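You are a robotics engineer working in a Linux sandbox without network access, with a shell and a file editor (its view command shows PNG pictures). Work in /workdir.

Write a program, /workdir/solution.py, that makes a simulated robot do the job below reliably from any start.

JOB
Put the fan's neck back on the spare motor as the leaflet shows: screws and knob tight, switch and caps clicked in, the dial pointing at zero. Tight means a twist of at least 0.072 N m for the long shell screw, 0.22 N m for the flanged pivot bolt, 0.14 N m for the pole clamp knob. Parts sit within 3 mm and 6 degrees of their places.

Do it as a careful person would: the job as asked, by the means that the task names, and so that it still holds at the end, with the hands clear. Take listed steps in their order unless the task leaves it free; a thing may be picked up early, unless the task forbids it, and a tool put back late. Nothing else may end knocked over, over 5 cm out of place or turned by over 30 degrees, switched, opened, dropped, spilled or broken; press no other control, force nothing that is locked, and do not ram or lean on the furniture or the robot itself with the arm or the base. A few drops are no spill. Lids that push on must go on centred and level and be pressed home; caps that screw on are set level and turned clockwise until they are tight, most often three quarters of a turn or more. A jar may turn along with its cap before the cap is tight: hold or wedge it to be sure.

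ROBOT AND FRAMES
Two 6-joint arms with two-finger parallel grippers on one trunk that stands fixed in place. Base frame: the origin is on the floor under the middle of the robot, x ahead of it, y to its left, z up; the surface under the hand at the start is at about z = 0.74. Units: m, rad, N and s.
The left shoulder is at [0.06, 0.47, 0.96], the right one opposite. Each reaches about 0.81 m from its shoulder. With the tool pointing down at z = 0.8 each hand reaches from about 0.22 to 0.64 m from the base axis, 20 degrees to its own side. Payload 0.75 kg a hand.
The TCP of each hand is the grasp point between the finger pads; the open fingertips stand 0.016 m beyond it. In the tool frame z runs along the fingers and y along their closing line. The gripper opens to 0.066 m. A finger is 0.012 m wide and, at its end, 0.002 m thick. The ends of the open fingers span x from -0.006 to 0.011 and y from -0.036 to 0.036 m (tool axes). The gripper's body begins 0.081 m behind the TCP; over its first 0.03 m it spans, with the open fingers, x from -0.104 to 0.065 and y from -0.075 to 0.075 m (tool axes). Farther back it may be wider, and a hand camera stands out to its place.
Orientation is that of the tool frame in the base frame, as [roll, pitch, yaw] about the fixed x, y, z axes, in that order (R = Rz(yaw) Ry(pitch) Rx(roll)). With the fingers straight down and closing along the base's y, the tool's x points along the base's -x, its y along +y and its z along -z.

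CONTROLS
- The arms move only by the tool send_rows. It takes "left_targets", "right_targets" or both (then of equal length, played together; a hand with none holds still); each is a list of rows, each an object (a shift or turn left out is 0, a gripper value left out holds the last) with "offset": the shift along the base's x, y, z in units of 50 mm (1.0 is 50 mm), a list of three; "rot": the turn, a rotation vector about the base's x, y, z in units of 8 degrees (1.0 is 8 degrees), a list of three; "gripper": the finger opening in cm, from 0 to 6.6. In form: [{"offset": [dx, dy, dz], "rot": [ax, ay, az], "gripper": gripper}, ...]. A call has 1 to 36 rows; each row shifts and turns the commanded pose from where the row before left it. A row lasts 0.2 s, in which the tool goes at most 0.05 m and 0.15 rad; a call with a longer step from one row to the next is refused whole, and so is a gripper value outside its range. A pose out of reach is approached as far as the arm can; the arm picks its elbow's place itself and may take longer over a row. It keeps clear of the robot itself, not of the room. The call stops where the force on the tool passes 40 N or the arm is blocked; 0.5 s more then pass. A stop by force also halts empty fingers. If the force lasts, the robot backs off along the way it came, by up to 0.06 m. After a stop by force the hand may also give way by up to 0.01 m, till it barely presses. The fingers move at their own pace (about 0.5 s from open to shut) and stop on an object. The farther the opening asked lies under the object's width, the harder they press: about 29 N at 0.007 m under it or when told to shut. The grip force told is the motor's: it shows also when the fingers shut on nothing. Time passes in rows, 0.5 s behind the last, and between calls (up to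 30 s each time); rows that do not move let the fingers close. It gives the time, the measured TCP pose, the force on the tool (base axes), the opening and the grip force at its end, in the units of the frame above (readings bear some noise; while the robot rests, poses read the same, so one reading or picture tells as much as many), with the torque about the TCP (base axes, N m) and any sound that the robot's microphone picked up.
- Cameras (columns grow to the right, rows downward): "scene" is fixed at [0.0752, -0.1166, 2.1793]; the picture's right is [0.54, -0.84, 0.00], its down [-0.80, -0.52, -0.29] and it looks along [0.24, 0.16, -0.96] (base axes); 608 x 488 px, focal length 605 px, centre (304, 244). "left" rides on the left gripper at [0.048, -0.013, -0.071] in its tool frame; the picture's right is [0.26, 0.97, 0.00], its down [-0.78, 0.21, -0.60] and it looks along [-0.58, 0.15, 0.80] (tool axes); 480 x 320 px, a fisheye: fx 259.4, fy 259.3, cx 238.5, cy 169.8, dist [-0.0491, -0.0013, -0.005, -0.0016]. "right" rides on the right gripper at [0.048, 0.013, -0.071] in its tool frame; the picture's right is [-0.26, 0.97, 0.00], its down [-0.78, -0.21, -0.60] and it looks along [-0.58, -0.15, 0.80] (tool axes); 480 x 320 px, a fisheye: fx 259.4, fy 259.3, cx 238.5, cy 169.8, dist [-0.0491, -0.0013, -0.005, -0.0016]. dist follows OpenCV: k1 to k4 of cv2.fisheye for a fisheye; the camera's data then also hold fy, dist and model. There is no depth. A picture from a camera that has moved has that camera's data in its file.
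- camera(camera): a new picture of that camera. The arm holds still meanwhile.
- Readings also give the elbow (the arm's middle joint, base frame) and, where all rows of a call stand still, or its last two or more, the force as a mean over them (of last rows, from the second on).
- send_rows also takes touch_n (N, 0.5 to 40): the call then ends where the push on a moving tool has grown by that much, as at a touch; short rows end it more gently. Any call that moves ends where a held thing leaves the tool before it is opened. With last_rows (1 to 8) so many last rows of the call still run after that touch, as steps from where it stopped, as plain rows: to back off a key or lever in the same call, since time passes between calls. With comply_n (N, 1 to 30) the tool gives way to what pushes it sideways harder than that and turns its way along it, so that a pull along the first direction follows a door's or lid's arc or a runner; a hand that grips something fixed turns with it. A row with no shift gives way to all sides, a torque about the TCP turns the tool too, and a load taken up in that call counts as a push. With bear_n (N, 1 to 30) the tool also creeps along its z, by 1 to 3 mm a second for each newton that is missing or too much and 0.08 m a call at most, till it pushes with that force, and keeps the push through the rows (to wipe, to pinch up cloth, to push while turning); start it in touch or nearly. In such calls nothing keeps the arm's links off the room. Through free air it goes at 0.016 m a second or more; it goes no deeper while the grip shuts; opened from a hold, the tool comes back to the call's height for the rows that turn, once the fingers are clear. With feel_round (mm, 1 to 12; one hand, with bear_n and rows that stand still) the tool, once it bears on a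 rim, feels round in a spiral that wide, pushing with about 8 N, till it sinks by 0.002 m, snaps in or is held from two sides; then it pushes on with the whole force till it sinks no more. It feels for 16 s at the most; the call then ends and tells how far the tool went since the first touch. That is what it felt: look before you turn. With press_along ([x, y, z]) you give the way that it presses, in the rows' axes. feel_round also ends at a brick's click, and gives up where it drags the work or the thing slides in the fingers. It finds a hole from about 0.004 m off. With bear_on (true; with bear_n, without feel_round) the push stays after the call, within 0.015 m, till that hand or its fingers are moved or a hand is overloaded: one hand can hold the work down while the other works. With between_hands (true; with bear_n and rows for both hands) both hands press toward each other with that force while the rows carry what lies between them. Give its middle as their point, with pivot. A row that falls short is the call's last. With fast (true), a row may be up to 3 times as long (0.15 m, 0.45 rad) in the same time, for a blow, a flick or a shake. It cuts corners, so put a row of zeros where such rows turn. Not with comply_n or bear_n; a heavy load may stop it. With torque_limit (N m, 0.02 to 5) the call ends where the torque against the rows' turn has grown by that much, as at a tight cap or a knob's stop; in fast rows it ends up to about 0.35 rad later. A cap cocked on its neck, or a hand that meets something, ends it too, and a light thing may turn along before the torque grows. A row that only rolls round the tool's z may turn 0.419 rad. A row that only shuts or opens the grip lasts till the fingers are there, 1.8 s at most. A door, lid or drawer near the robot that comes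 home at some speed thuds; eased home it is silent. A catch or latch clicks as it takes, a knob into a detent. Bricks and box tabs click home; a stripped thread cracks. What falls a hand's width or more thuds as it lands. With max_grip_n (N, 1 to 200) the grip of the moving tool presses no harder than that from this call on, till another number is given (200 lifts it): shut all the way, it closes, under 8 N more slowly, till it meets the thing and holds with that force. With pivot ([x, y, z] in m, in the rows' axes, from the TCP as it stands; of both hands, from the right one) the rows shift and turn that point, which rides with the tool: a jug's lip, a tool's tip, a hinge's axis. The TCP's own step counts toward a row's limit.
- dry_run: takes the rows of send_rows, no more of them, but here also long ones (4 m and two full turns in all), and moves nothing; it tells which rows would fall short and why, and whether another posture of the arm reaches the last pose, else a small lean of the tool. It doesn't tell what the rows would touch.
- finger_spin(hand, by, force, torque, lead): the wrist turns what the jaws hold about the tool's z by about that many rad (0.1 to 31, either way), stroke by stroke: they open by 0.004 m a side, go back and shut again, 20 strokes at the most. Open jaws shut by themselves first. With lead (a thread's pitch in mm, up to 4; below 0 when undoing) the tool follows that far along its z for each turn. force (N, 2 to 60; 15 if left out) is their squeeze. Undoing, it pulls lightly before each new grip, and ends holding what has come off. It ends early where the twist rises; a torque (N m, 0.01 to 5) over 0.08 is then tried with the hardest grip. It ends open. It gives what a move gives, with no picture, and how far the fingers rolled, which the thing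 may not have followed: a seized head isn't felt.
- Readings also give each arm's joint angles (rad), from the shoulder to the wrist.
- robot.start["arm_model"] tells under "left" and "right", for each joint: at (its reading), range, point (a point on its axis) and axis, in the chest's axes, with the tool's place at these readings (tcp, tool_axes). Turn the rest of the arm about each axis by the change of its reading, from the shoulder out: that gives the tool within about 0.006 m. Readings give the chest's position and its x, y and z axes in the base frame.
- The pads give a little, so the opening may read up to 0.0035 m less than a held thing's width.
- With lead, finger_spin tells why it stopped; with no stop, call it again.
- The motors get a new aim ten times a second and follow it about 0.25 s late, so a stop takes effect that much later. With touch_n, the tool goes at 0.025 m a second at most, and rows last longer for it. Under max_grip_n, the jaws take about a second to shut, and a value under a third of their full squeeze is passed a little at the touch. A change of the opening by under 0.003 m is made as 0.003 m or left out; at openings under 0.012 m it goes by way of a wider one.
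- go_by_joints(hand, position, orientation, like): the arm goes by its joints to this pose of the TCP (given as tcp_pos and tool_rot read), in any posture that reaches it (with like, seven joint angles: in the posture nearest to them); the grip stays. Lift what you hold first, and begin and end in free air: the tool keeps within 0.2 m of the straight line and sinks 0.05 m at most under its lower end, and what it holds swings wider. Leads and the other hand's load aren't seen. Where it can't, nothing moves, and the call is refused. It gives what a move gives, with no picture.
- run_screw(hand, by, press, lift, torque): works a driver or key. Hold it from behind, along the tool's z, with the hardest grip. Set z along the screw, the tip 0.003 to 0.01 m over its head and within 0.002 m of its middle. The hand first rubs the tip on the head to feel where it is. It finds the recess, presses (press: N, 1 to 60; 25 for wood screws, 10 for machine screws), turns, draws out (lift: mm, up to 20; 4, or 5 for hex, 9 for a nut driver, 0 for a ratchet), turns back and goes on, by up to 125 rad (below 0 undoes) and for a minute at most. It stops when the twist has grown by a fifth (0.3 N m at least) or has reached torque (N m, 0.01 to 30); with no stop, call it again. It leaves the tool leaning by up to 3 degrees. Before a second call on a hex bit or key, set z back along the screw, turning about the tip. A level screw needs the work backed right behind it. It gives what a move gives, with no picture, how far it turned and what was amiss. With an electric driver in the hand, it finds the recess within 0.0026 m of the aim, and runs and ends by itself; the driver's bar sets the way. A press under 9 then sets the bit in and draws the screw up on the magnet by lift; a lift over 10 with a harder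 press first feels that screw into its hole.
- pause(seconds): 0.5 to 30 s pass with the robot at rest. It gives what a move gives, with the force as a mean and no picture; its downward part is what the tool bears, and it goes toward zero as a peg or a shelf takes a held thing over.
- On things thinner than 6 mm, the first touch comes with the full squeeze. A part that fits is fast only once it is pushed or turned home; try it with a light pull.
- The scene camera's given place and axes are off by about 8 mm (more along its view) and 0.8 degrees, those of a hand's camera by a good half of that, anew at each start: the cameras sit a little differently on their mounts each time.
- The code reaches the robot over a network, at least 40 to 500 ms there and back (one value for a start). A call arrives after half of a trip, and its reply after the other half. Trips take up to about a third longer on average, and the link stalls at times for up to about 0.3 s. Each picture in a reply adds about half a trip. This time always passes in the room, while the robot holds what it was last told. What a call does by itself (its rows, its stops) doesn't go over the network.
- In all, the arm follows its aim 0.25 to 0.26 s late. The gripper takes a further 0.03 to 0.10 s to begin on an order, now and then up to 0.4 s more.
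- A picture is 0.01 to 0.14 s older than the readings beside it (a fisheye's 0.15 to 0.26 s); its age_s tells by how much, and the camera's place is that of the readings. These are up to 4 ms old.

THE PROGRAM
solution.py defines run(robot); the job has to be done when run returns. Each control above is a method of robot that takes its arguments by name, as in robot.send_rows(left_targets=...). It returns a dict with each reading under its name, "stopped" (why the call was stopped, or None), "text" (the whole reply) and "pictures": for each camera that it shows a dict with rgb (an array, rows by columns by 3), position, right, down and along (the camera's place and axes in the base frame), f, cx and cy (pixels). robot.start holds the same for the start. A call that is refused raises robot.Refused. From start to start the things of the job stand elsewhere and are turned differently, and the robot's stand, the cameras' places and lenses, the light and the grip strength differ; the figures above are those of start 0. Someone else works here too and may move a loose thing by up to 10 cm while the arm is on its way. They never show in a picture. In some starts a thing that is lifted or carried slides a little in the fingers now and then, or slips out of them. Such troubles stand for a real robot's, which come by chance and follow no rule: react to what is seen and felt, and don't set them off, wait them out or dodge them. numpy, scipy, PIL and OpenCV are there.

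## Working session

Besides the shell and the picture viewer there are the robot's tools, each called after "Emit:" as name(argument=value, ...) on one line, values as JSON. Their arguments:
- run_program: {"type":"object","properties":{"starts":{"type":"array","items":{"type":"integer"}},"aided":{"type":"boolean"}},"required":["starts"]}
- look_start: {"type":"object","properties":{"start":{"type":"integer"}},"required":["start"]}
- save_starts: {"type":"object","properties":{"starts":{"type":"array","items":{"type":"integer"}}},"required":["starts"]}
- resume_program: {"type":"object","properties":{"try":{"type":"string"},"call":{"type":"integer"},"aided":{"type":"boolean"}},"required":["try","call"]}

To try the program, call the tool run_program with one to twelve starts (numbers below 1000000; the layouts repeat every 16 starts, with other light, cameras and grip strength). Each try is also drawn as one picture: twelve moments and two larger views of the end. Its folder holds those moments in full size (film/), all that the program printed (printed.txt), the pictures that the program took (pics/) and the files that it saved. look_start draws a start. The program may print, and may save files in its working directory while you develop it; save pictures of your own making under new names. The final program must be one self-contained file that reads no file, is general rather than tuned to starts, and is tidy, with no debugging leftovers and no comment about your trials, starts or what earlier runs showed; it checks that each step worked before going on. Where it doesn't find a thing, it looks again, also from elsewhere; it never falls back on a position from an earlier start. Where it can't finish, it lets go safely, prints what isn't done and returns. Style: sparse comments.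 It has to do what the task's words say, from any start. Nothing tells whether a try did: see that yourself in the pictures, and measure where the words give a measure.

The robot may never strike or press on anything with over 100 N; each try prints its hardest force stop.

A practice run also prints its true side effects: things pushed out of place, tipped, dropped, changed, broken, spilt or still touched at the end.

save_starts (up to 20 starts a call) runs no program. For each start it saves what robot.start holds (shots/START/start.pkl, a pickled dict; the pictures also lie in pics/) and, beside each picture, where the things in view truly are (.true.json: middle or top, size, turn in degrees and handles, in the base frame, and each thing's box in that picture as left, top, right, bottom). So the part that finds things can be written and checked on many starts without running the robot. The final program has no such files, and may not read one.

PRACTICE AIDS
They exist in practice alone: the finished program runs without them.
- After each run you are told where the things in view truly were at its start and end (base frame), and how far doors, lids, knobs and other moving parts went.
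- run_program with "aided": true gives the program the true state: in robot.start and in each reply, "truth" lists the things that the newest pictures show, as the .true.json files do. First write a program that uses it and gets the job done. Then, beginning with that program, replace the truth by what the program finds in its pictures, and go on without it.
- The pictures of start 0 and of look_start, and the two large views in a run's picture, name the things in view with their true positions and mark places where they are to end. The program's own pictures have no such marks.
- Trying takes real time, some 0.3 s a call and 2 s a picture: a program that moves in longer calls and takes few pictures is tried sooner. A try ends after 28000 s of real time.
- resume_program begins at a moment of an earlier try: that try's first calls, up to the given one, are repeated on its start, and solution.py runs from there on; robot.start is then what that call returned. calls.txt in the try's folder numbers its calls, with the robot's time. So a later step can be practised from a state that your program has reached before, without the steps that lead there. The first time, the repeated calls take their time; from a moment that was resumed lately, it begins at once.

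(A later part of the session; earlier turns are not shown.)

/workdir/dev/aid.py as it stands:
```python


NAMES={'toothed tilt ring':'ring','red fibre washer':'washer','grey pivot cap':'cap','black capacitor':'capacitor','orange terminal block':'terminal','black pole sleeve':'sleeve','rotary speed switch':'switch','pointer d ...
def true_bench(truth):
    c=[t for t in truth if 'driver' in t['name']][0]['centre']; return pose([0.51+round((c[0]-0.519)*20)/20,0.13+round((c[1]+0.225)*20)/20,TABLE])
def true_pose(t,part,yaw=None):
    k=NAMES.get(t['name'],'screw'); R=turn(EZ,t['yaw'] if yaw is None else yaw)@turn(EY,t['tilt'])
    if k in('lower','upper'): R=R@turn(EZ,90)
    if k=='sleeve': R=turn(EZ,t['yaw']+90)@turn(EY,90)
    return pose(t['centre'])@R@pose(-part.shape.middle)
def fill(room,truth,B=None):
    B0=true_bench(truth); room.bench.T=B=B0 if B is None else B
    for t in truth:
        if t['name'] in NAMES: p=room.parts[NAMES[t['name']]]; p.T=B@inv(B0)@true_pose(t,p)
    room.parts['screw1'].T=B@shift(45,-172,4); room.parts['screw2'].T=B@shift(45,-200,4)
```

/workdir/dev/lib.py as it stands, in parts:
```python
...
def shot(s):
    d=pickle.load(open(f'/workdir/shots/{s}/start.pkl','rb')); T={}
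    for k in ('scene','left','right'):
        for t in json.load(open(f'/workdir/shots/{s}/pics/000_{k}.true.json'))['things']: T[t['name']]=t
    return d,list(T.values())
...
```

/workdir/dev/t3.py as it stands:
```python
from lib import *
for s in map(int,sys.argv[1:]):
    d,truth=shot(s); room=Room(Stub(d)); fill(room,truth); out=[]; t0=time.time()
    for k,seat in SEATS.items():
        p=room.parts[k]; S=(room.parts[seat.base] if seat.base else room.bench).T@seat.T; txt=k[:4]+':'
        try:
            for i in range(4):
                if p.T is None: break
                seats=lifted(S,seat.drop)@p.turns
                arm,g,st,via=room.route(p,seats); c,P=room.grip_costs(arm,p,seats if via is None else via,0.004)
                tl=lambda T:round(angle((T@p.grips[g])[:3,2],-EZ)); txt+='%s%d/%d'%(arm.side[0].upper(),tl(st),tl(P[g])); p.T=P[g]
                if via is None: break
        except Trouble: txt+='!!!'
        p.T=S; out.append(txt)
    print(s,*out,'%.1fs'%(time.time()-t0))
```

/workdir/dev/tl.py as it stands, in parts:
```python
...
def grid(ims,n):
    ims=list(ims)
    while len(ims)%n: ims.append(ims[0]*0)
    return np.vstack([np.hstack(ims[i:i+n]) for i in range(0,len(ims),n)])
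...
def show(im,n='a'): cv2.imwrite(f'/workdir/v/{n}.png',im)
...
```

View /workdir/v/a.png

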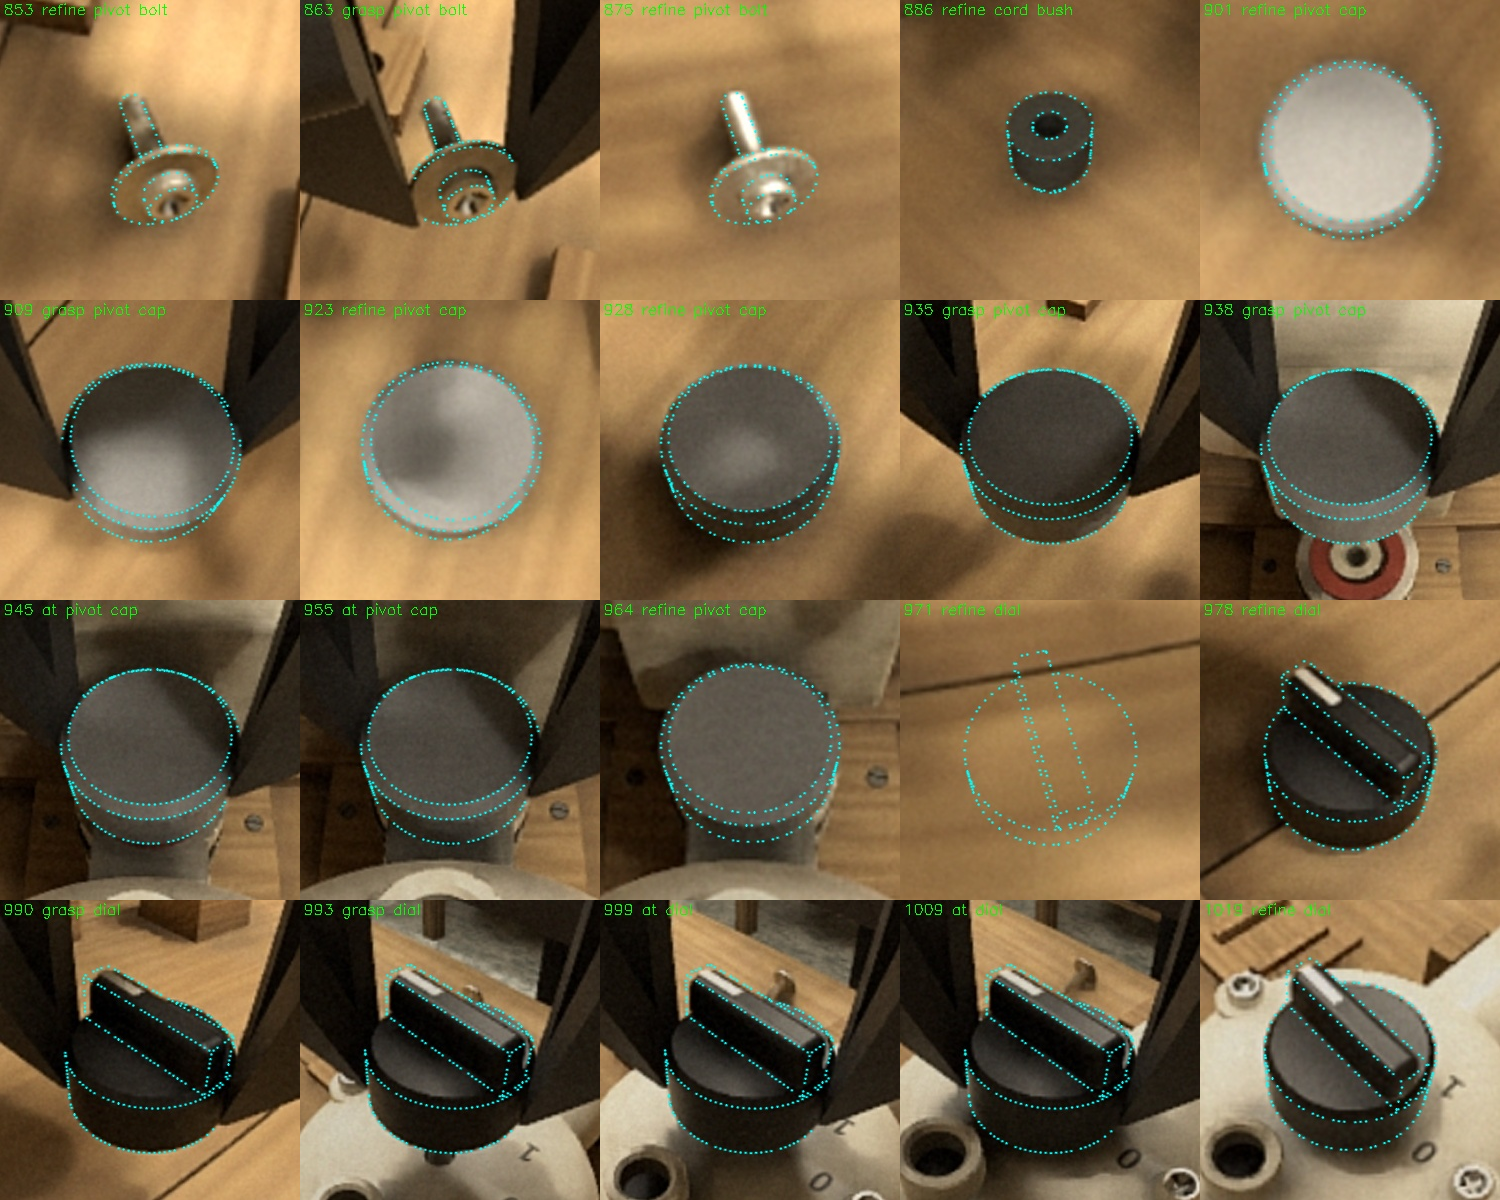

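```bash
cd /workdir/dev; export OMP_NUM_THREADS=1 OPENBLAS_NUM_THREADS=1
python t3.py 0 1 2 3 4 5 6 7 8 9 10 11 12 13 14 15
python - <<'E'
from lib import *
ims=[cv2.resize(cv2.imread(f'/workdir/shots/{s}/pics/000_scene.png'),(500,400)) for s in (0,2,3,4,5,6)]
show(grid(ims,3))
E
```

```text
0 ring:R8/8L0/0 lowe:L0/0 swit:!!! term:!!! capa:R0/0L0/0 slee:L0/0 uppe:L0/0 scre:L45/45 scre:R38/38 wash:L15/15 bolt:!!! bush:R0/0L0/0 cap:R0/0L0/0 knob:R30/30 dial:R0/0L0/0 9.1s
1 ring:R0/0L0/0 lowe:L0/0 swit:L23/23 term:L8/8 capa:R45/45L0/0 slee:L15/15 uppe:L0/0 scre:L45/45 scre:R38/38 wash:L15/15 bolt:R4/4L41/30 bush:L23/23 cap:R8/8L0/0 knob:R38/38 dial:R0/0L0/0 8.8s
2 ring:L30/30 lowe:L0/0 swit:L45/45 term:R0/0L0/0 capa:L0/0 slee:L0/0 uppe:L0/0 scre:L23/23 scre:L30/30 wash:L0/0 bolt:!!! bush:L0/0 cap:R0/0L0/0 knob:!!! dial:R8/8L0/0 6.9s
3 ring:R0/0L0/0 lowe:L0/0 swit:L0/0L45/45 term:L30/30 capa:L0/0 slee:L0/0 uppe:L0/0 scre:L0/0 scre:L8/8 wash:L0/0 bolt:!!! bush:L0/0 cap:L15/15 knob:L30/30 dial:L8/8 5.1s
4 ring:R0/0L0/0 lowe:L0/0 swit:L0/0L45/45 term:R23/23L0/0 capa:L0/0 slee:L15/15 uppe:L0/0 scre:L8/8 scre:L8/8 wash:L0/0 bolt:!!! bush:L23/23 cap:L0/0 knob:L0/0 dial:L0/0 5.5s
5 ring:L8/8 lowe:L0/0 swit:R8/8L38/53 term:!!! capa:R0/0L0/0 slee:L0/0 uppe:L0/0 scre:L45/45 scre:R38/38 wash:R15/8L0/0 bolt:!!! bush:R0/0L0/0 cap:R0/0L0/0 knob:R30/30 dial:R8/8L0/0 7.8s
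6 ring:L0/0 lowe:L0/0 swit:L45/45 term:R0/0L0/0 capa:L38/38L0/0 slee:L23/23L0/0 uppe:L0/0 scre:L0/0 scre:L8/8 wash:L0/0 bolt: bush:L0/0 cap:R0/0L0/0 knob:!!! dial:L0/0 4.7s
7 ring:L0/0 lowe:L0/0 swit:!!! term:L0/0 capa:R8/8L0/0 slee:L0/0 uppe:L0/0 scre:L23/23 scre:L30/30 wash:L8/8 bolt:!!! bush:L0/0 cap:L8/8 knob:!!! dial:R23/23L0/0 6.1s
8 ring:R0/0L0/0 lowe:L0/0 swit:L0/0L45/45 term:R0/0L0/0 capa:L15/15 slee:!!! uppe:L0/0 scre:L23/23 scre:L30/30 wash:L0/0 bolt:L4/4L41/30 bush:L0/0 cap:L0/0 knob:L38/38 dial:R15/15L0/0 8.4s
9 ring:R8/8L0/0 lowe:L0/0 swit:!!! term:R8/8L0/0 capa:L30/30 slee:!!! uppe:L0/0 scre:L0/0 scre:L8/8 wash:L0/0 bolt:L41/30 bush:L30/30 cap:L0/0 knob:!!! dial:L0/0 6.1s
10 ring:R8/8L8/8 lowe:L0/0 swit:!!! term:R0/0L0/0 capa:!!! slee:!!! uppe:L0/0 scre:R38/38 scre:R23/23 wash:R0/0L8/8 bolt:R4/4L41/30 bush:R0/0L8/8 cap:R0/0L8/8 knob:R53/53 dial:R0/0L0/0 9.4s
11 ring:R15/15L0/0 lowe:L15/15 swit:L0/0L45/45 term:L38/38 capa:L0/0 slee:L15/15 uppe:L0/0 scre:L15/15 scre:L15/15 wash:L0/0 bolt:L41/30 bush:L0/0 cap:L0/0 knob:!!! dial:L0/0 5.1s
12 ring:L0/0 lowe:L0/0 swit:!!! term:L0/0 capa:R15/15L0/0 slee:!!! uppe:L0/0 scre:L30/30 scre:L38/38 wash:L0/0 bolt:R10/4L41/30 bush:R0/0L0/0 cap:R8/8L0/0 knob:!!! dial:R0/0L0/0 7.6s
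13 ring:R30/30 lowe:L0/0 swit:R0/0L45/45 term:L15/15 capa:R23/23 slee:!!! uppe:L0/0 scre:R30/30 scre:R15/15 wash:!!! bolt:!!! bush: cap:R0/0L23/23 knob:R8/8 dial:R23/23 7.0s
14 ring:R0/0L0/0 lowe:L0/0 swit:!!! term:L8/8 capa:!!! slee:R0/0L0/0 uppe:L0/0 scre:L45/45 scre:R38/38 wash:R0/0L0/0 bolt:!!! bush:R23/23L0/0 cap:L8/8 knob:!!! dial:R0/0L0/0 7.9s
15 ring:R0/0L0/0 lowe:L0/0 swit:L38/53 term:L8/8 capa:L0/0 slee:L0/0 uppe:L0/0 scre:L23/23 scre:L30/30 wash:L8/8 bolt:!!! bush:L15/15 cap:L23/23 knob:R45/45 dial:R8/8L0/0 6.6s
```

View /workdir/runs/020_start17/film.png

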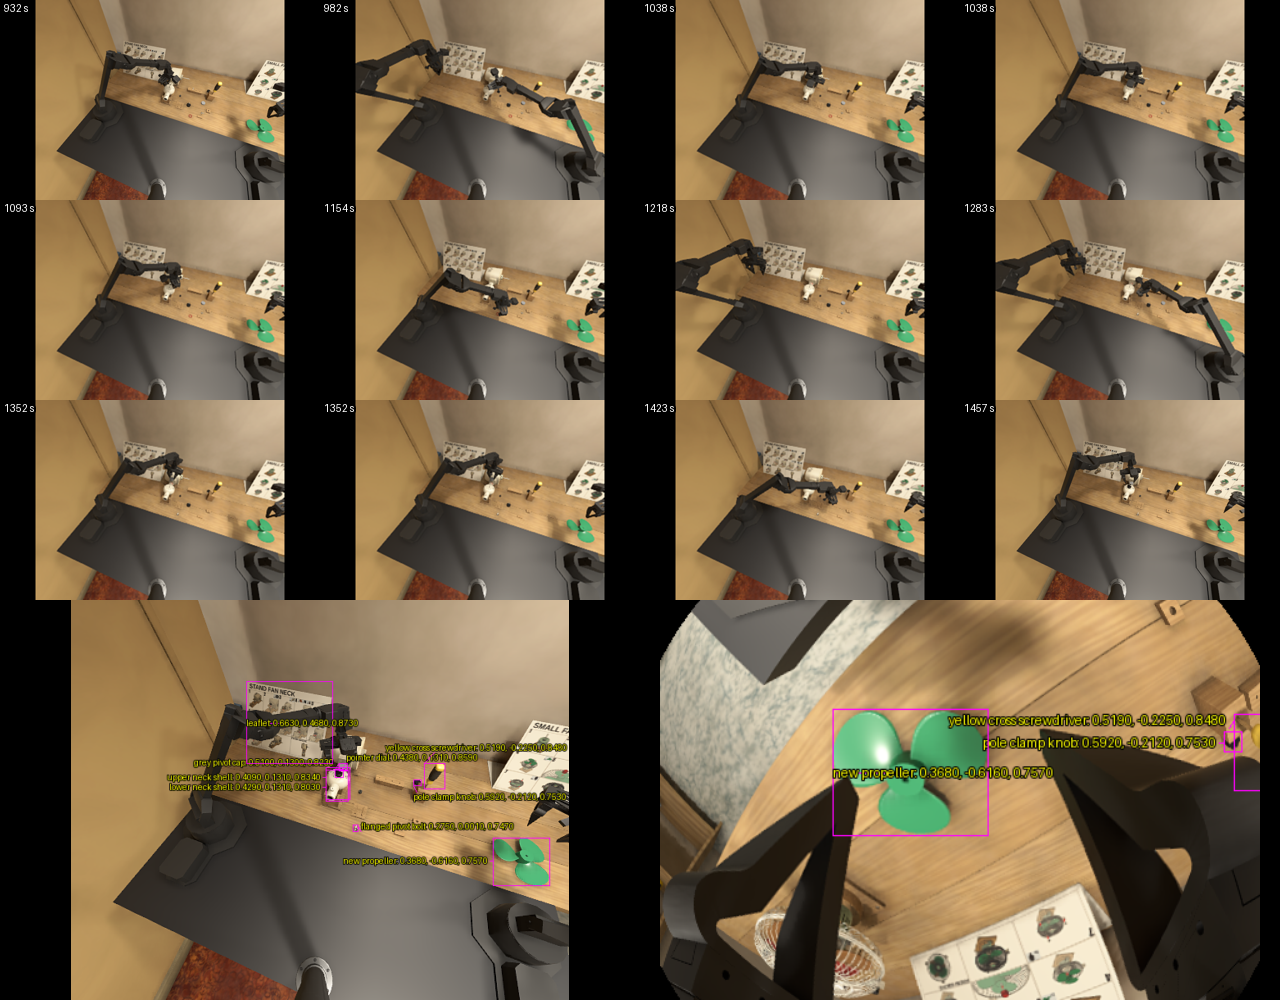

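```bash
cd /workdir/dev; export OMP_NUM_THREADS=1 OPENBLAS_NUM_THREADS=1
python - <<'E'
from lib import *
ims=[cv2.resize(cv2.imread(f'/workdir/shots/{s}/pics/000_scene.png'),(500,400)) for s in (0,2,3,4,6,7,9,11,13)]
show(grid(ims,3))
for s in range(16):
    d,T=shot(s); B=true_bench(T)[:3,3]
    print(s,[(t['name'][:14],((np.array(t['centre'])-B)*1000).round().astype(int).tolist(),(np.array(t['size'])*1000).round().astype(int).tolist()) for t in T if t['name'] not in NAMES and 'screw' not in t['name'] and (s==0 or t['name']!='leaflet')])
E
```

```text
0 []
1 []
2 []
3 []
4 []
5 []
6 []
7 []
8 [('new propeller', [-142, -746, 17], [174, 185, 34])]
9 [('new propeller', [-142, -746, 17], [174, 185, 34])]
10 []
11 []
12 []
13 []
14 []
15 []
```

View /workdir/v/a.png

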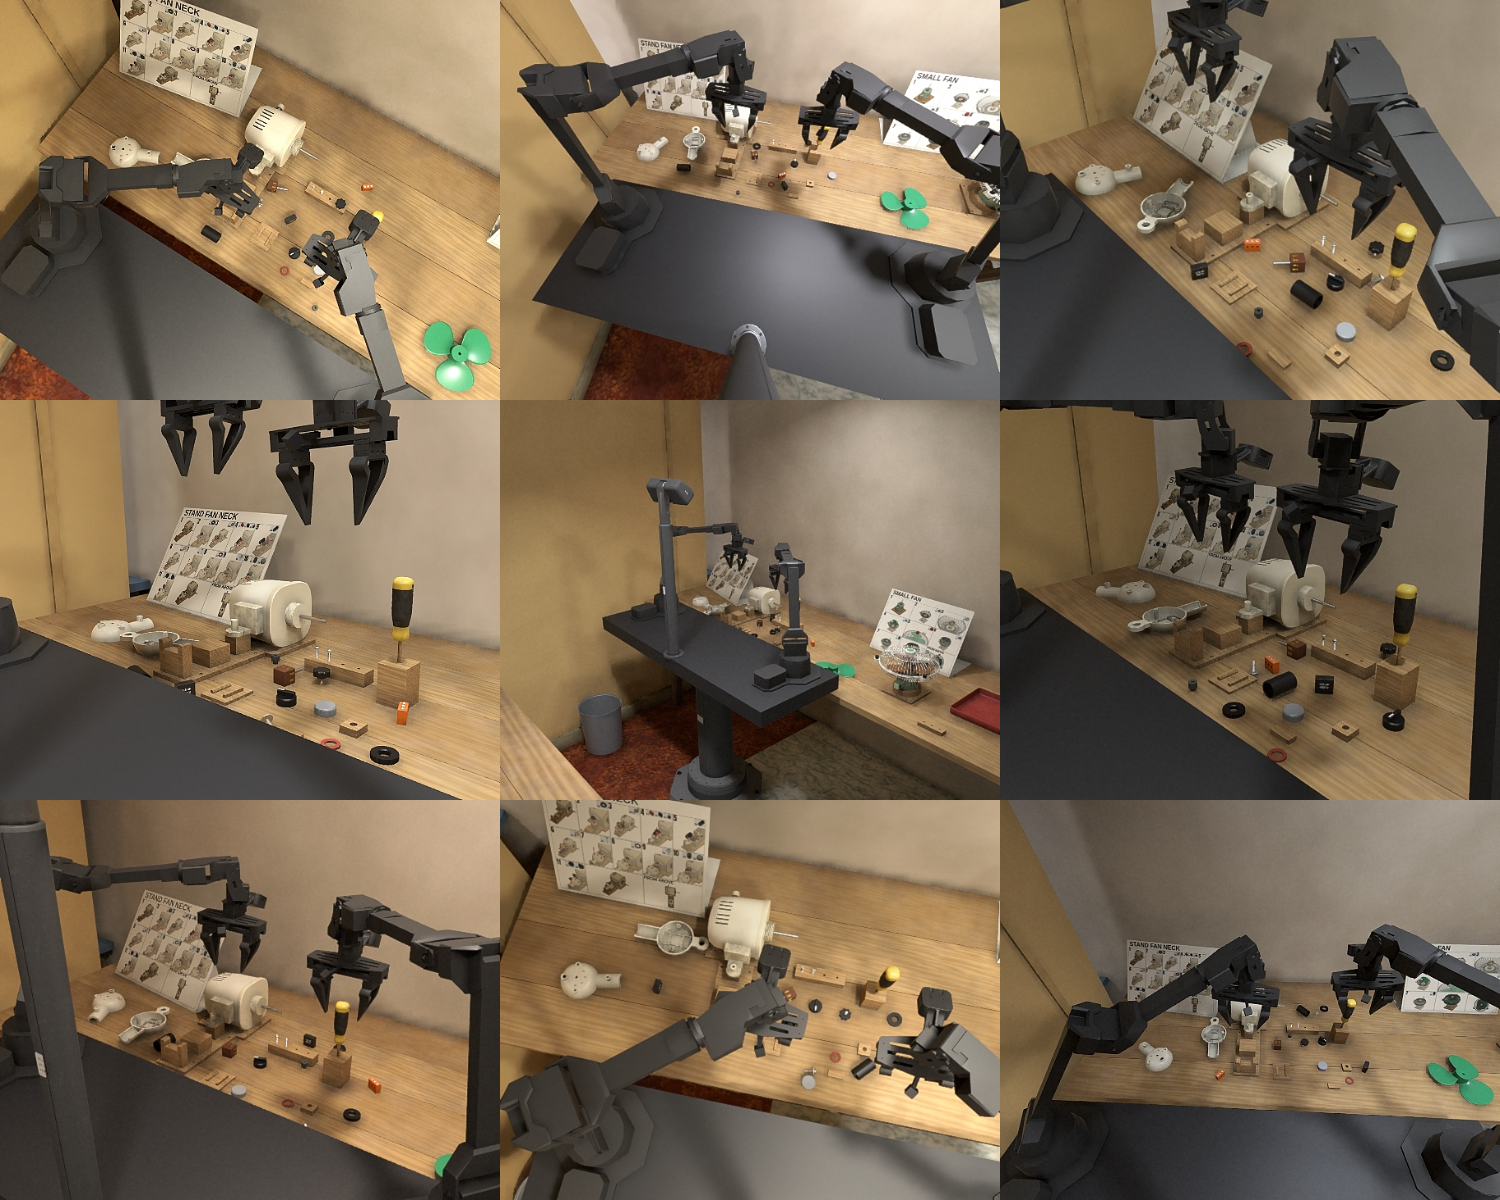

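```bash
cd /workdir; wc -l src/* dev/*.py; ls runs shots
```

```text
   266 src/a_geom.py
   155 src/b_shapes.py
   166 src/c_vision.py
   299 src/d_arm.py
    93 src/e_parts.py
   153 src/f_room.py
   141 src/g_hands.py
   126 src/j_job.py
    11 dev/a2.py
     7 dev/a3.py
     9 dev/a4.py
     7 dev/a5.py
     9 dev/a6.py
    18 dev/a7.py
    21 dev/a8.py
    15 dev/aid.py
    39 dev/am.py
    13 dev/am2.py
    12 dev/am3.py
   124 dev/ba.py
    37 dev/base0.py
    70 dev/col0.py
    17 dev/e1.py
    18 dev/e2.py
    20 dev/e3.py
    36 dev/e4.py
     9 dev/ed.py
    19 dev/fr.py
    78 dev/hooks.py
    22 dev/kin0.py
    13 dev/lg.py
    44 dev/lib.py
    24 dev/m_aided.py
    22 dev/m_e5.py
    16 dev/m_x.py
     5 dev/mk.py
     7 dev/ov.py
     8 dev/q.py
    35 dev/refit.py
    16 dev/s1.py
     5 dev/s2.py
    11 dev/s3.py
    16 dev/s4.py
     9 dev/s5.py
    10 dev/s6.py
    14 dev/s7.py
    30 dev/s8.py
    26 dev/sfm.py
    18 dev/t1.py
    30 dev/t2.py
    15 dev/t3.py
    31 dev/tl.py
   118 dev/vis0.py
  2533 total
runs:
002_start1
003_start0
004_start0
004_start16
005_start0
005_start11
005_start7
006_start0
006_start16
007_start1
007_start4
008_start1
008_start17
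009_start1
010_start1
010_start17
011_start1
011_start17
012_start17
013_start17
014_start17
015_start17
016_start17
017_start17
018_start17
019_start17
020_start17

shots:
0
1
10
11
12
13
14
15
2
3
4
5
6
7
8
9
```

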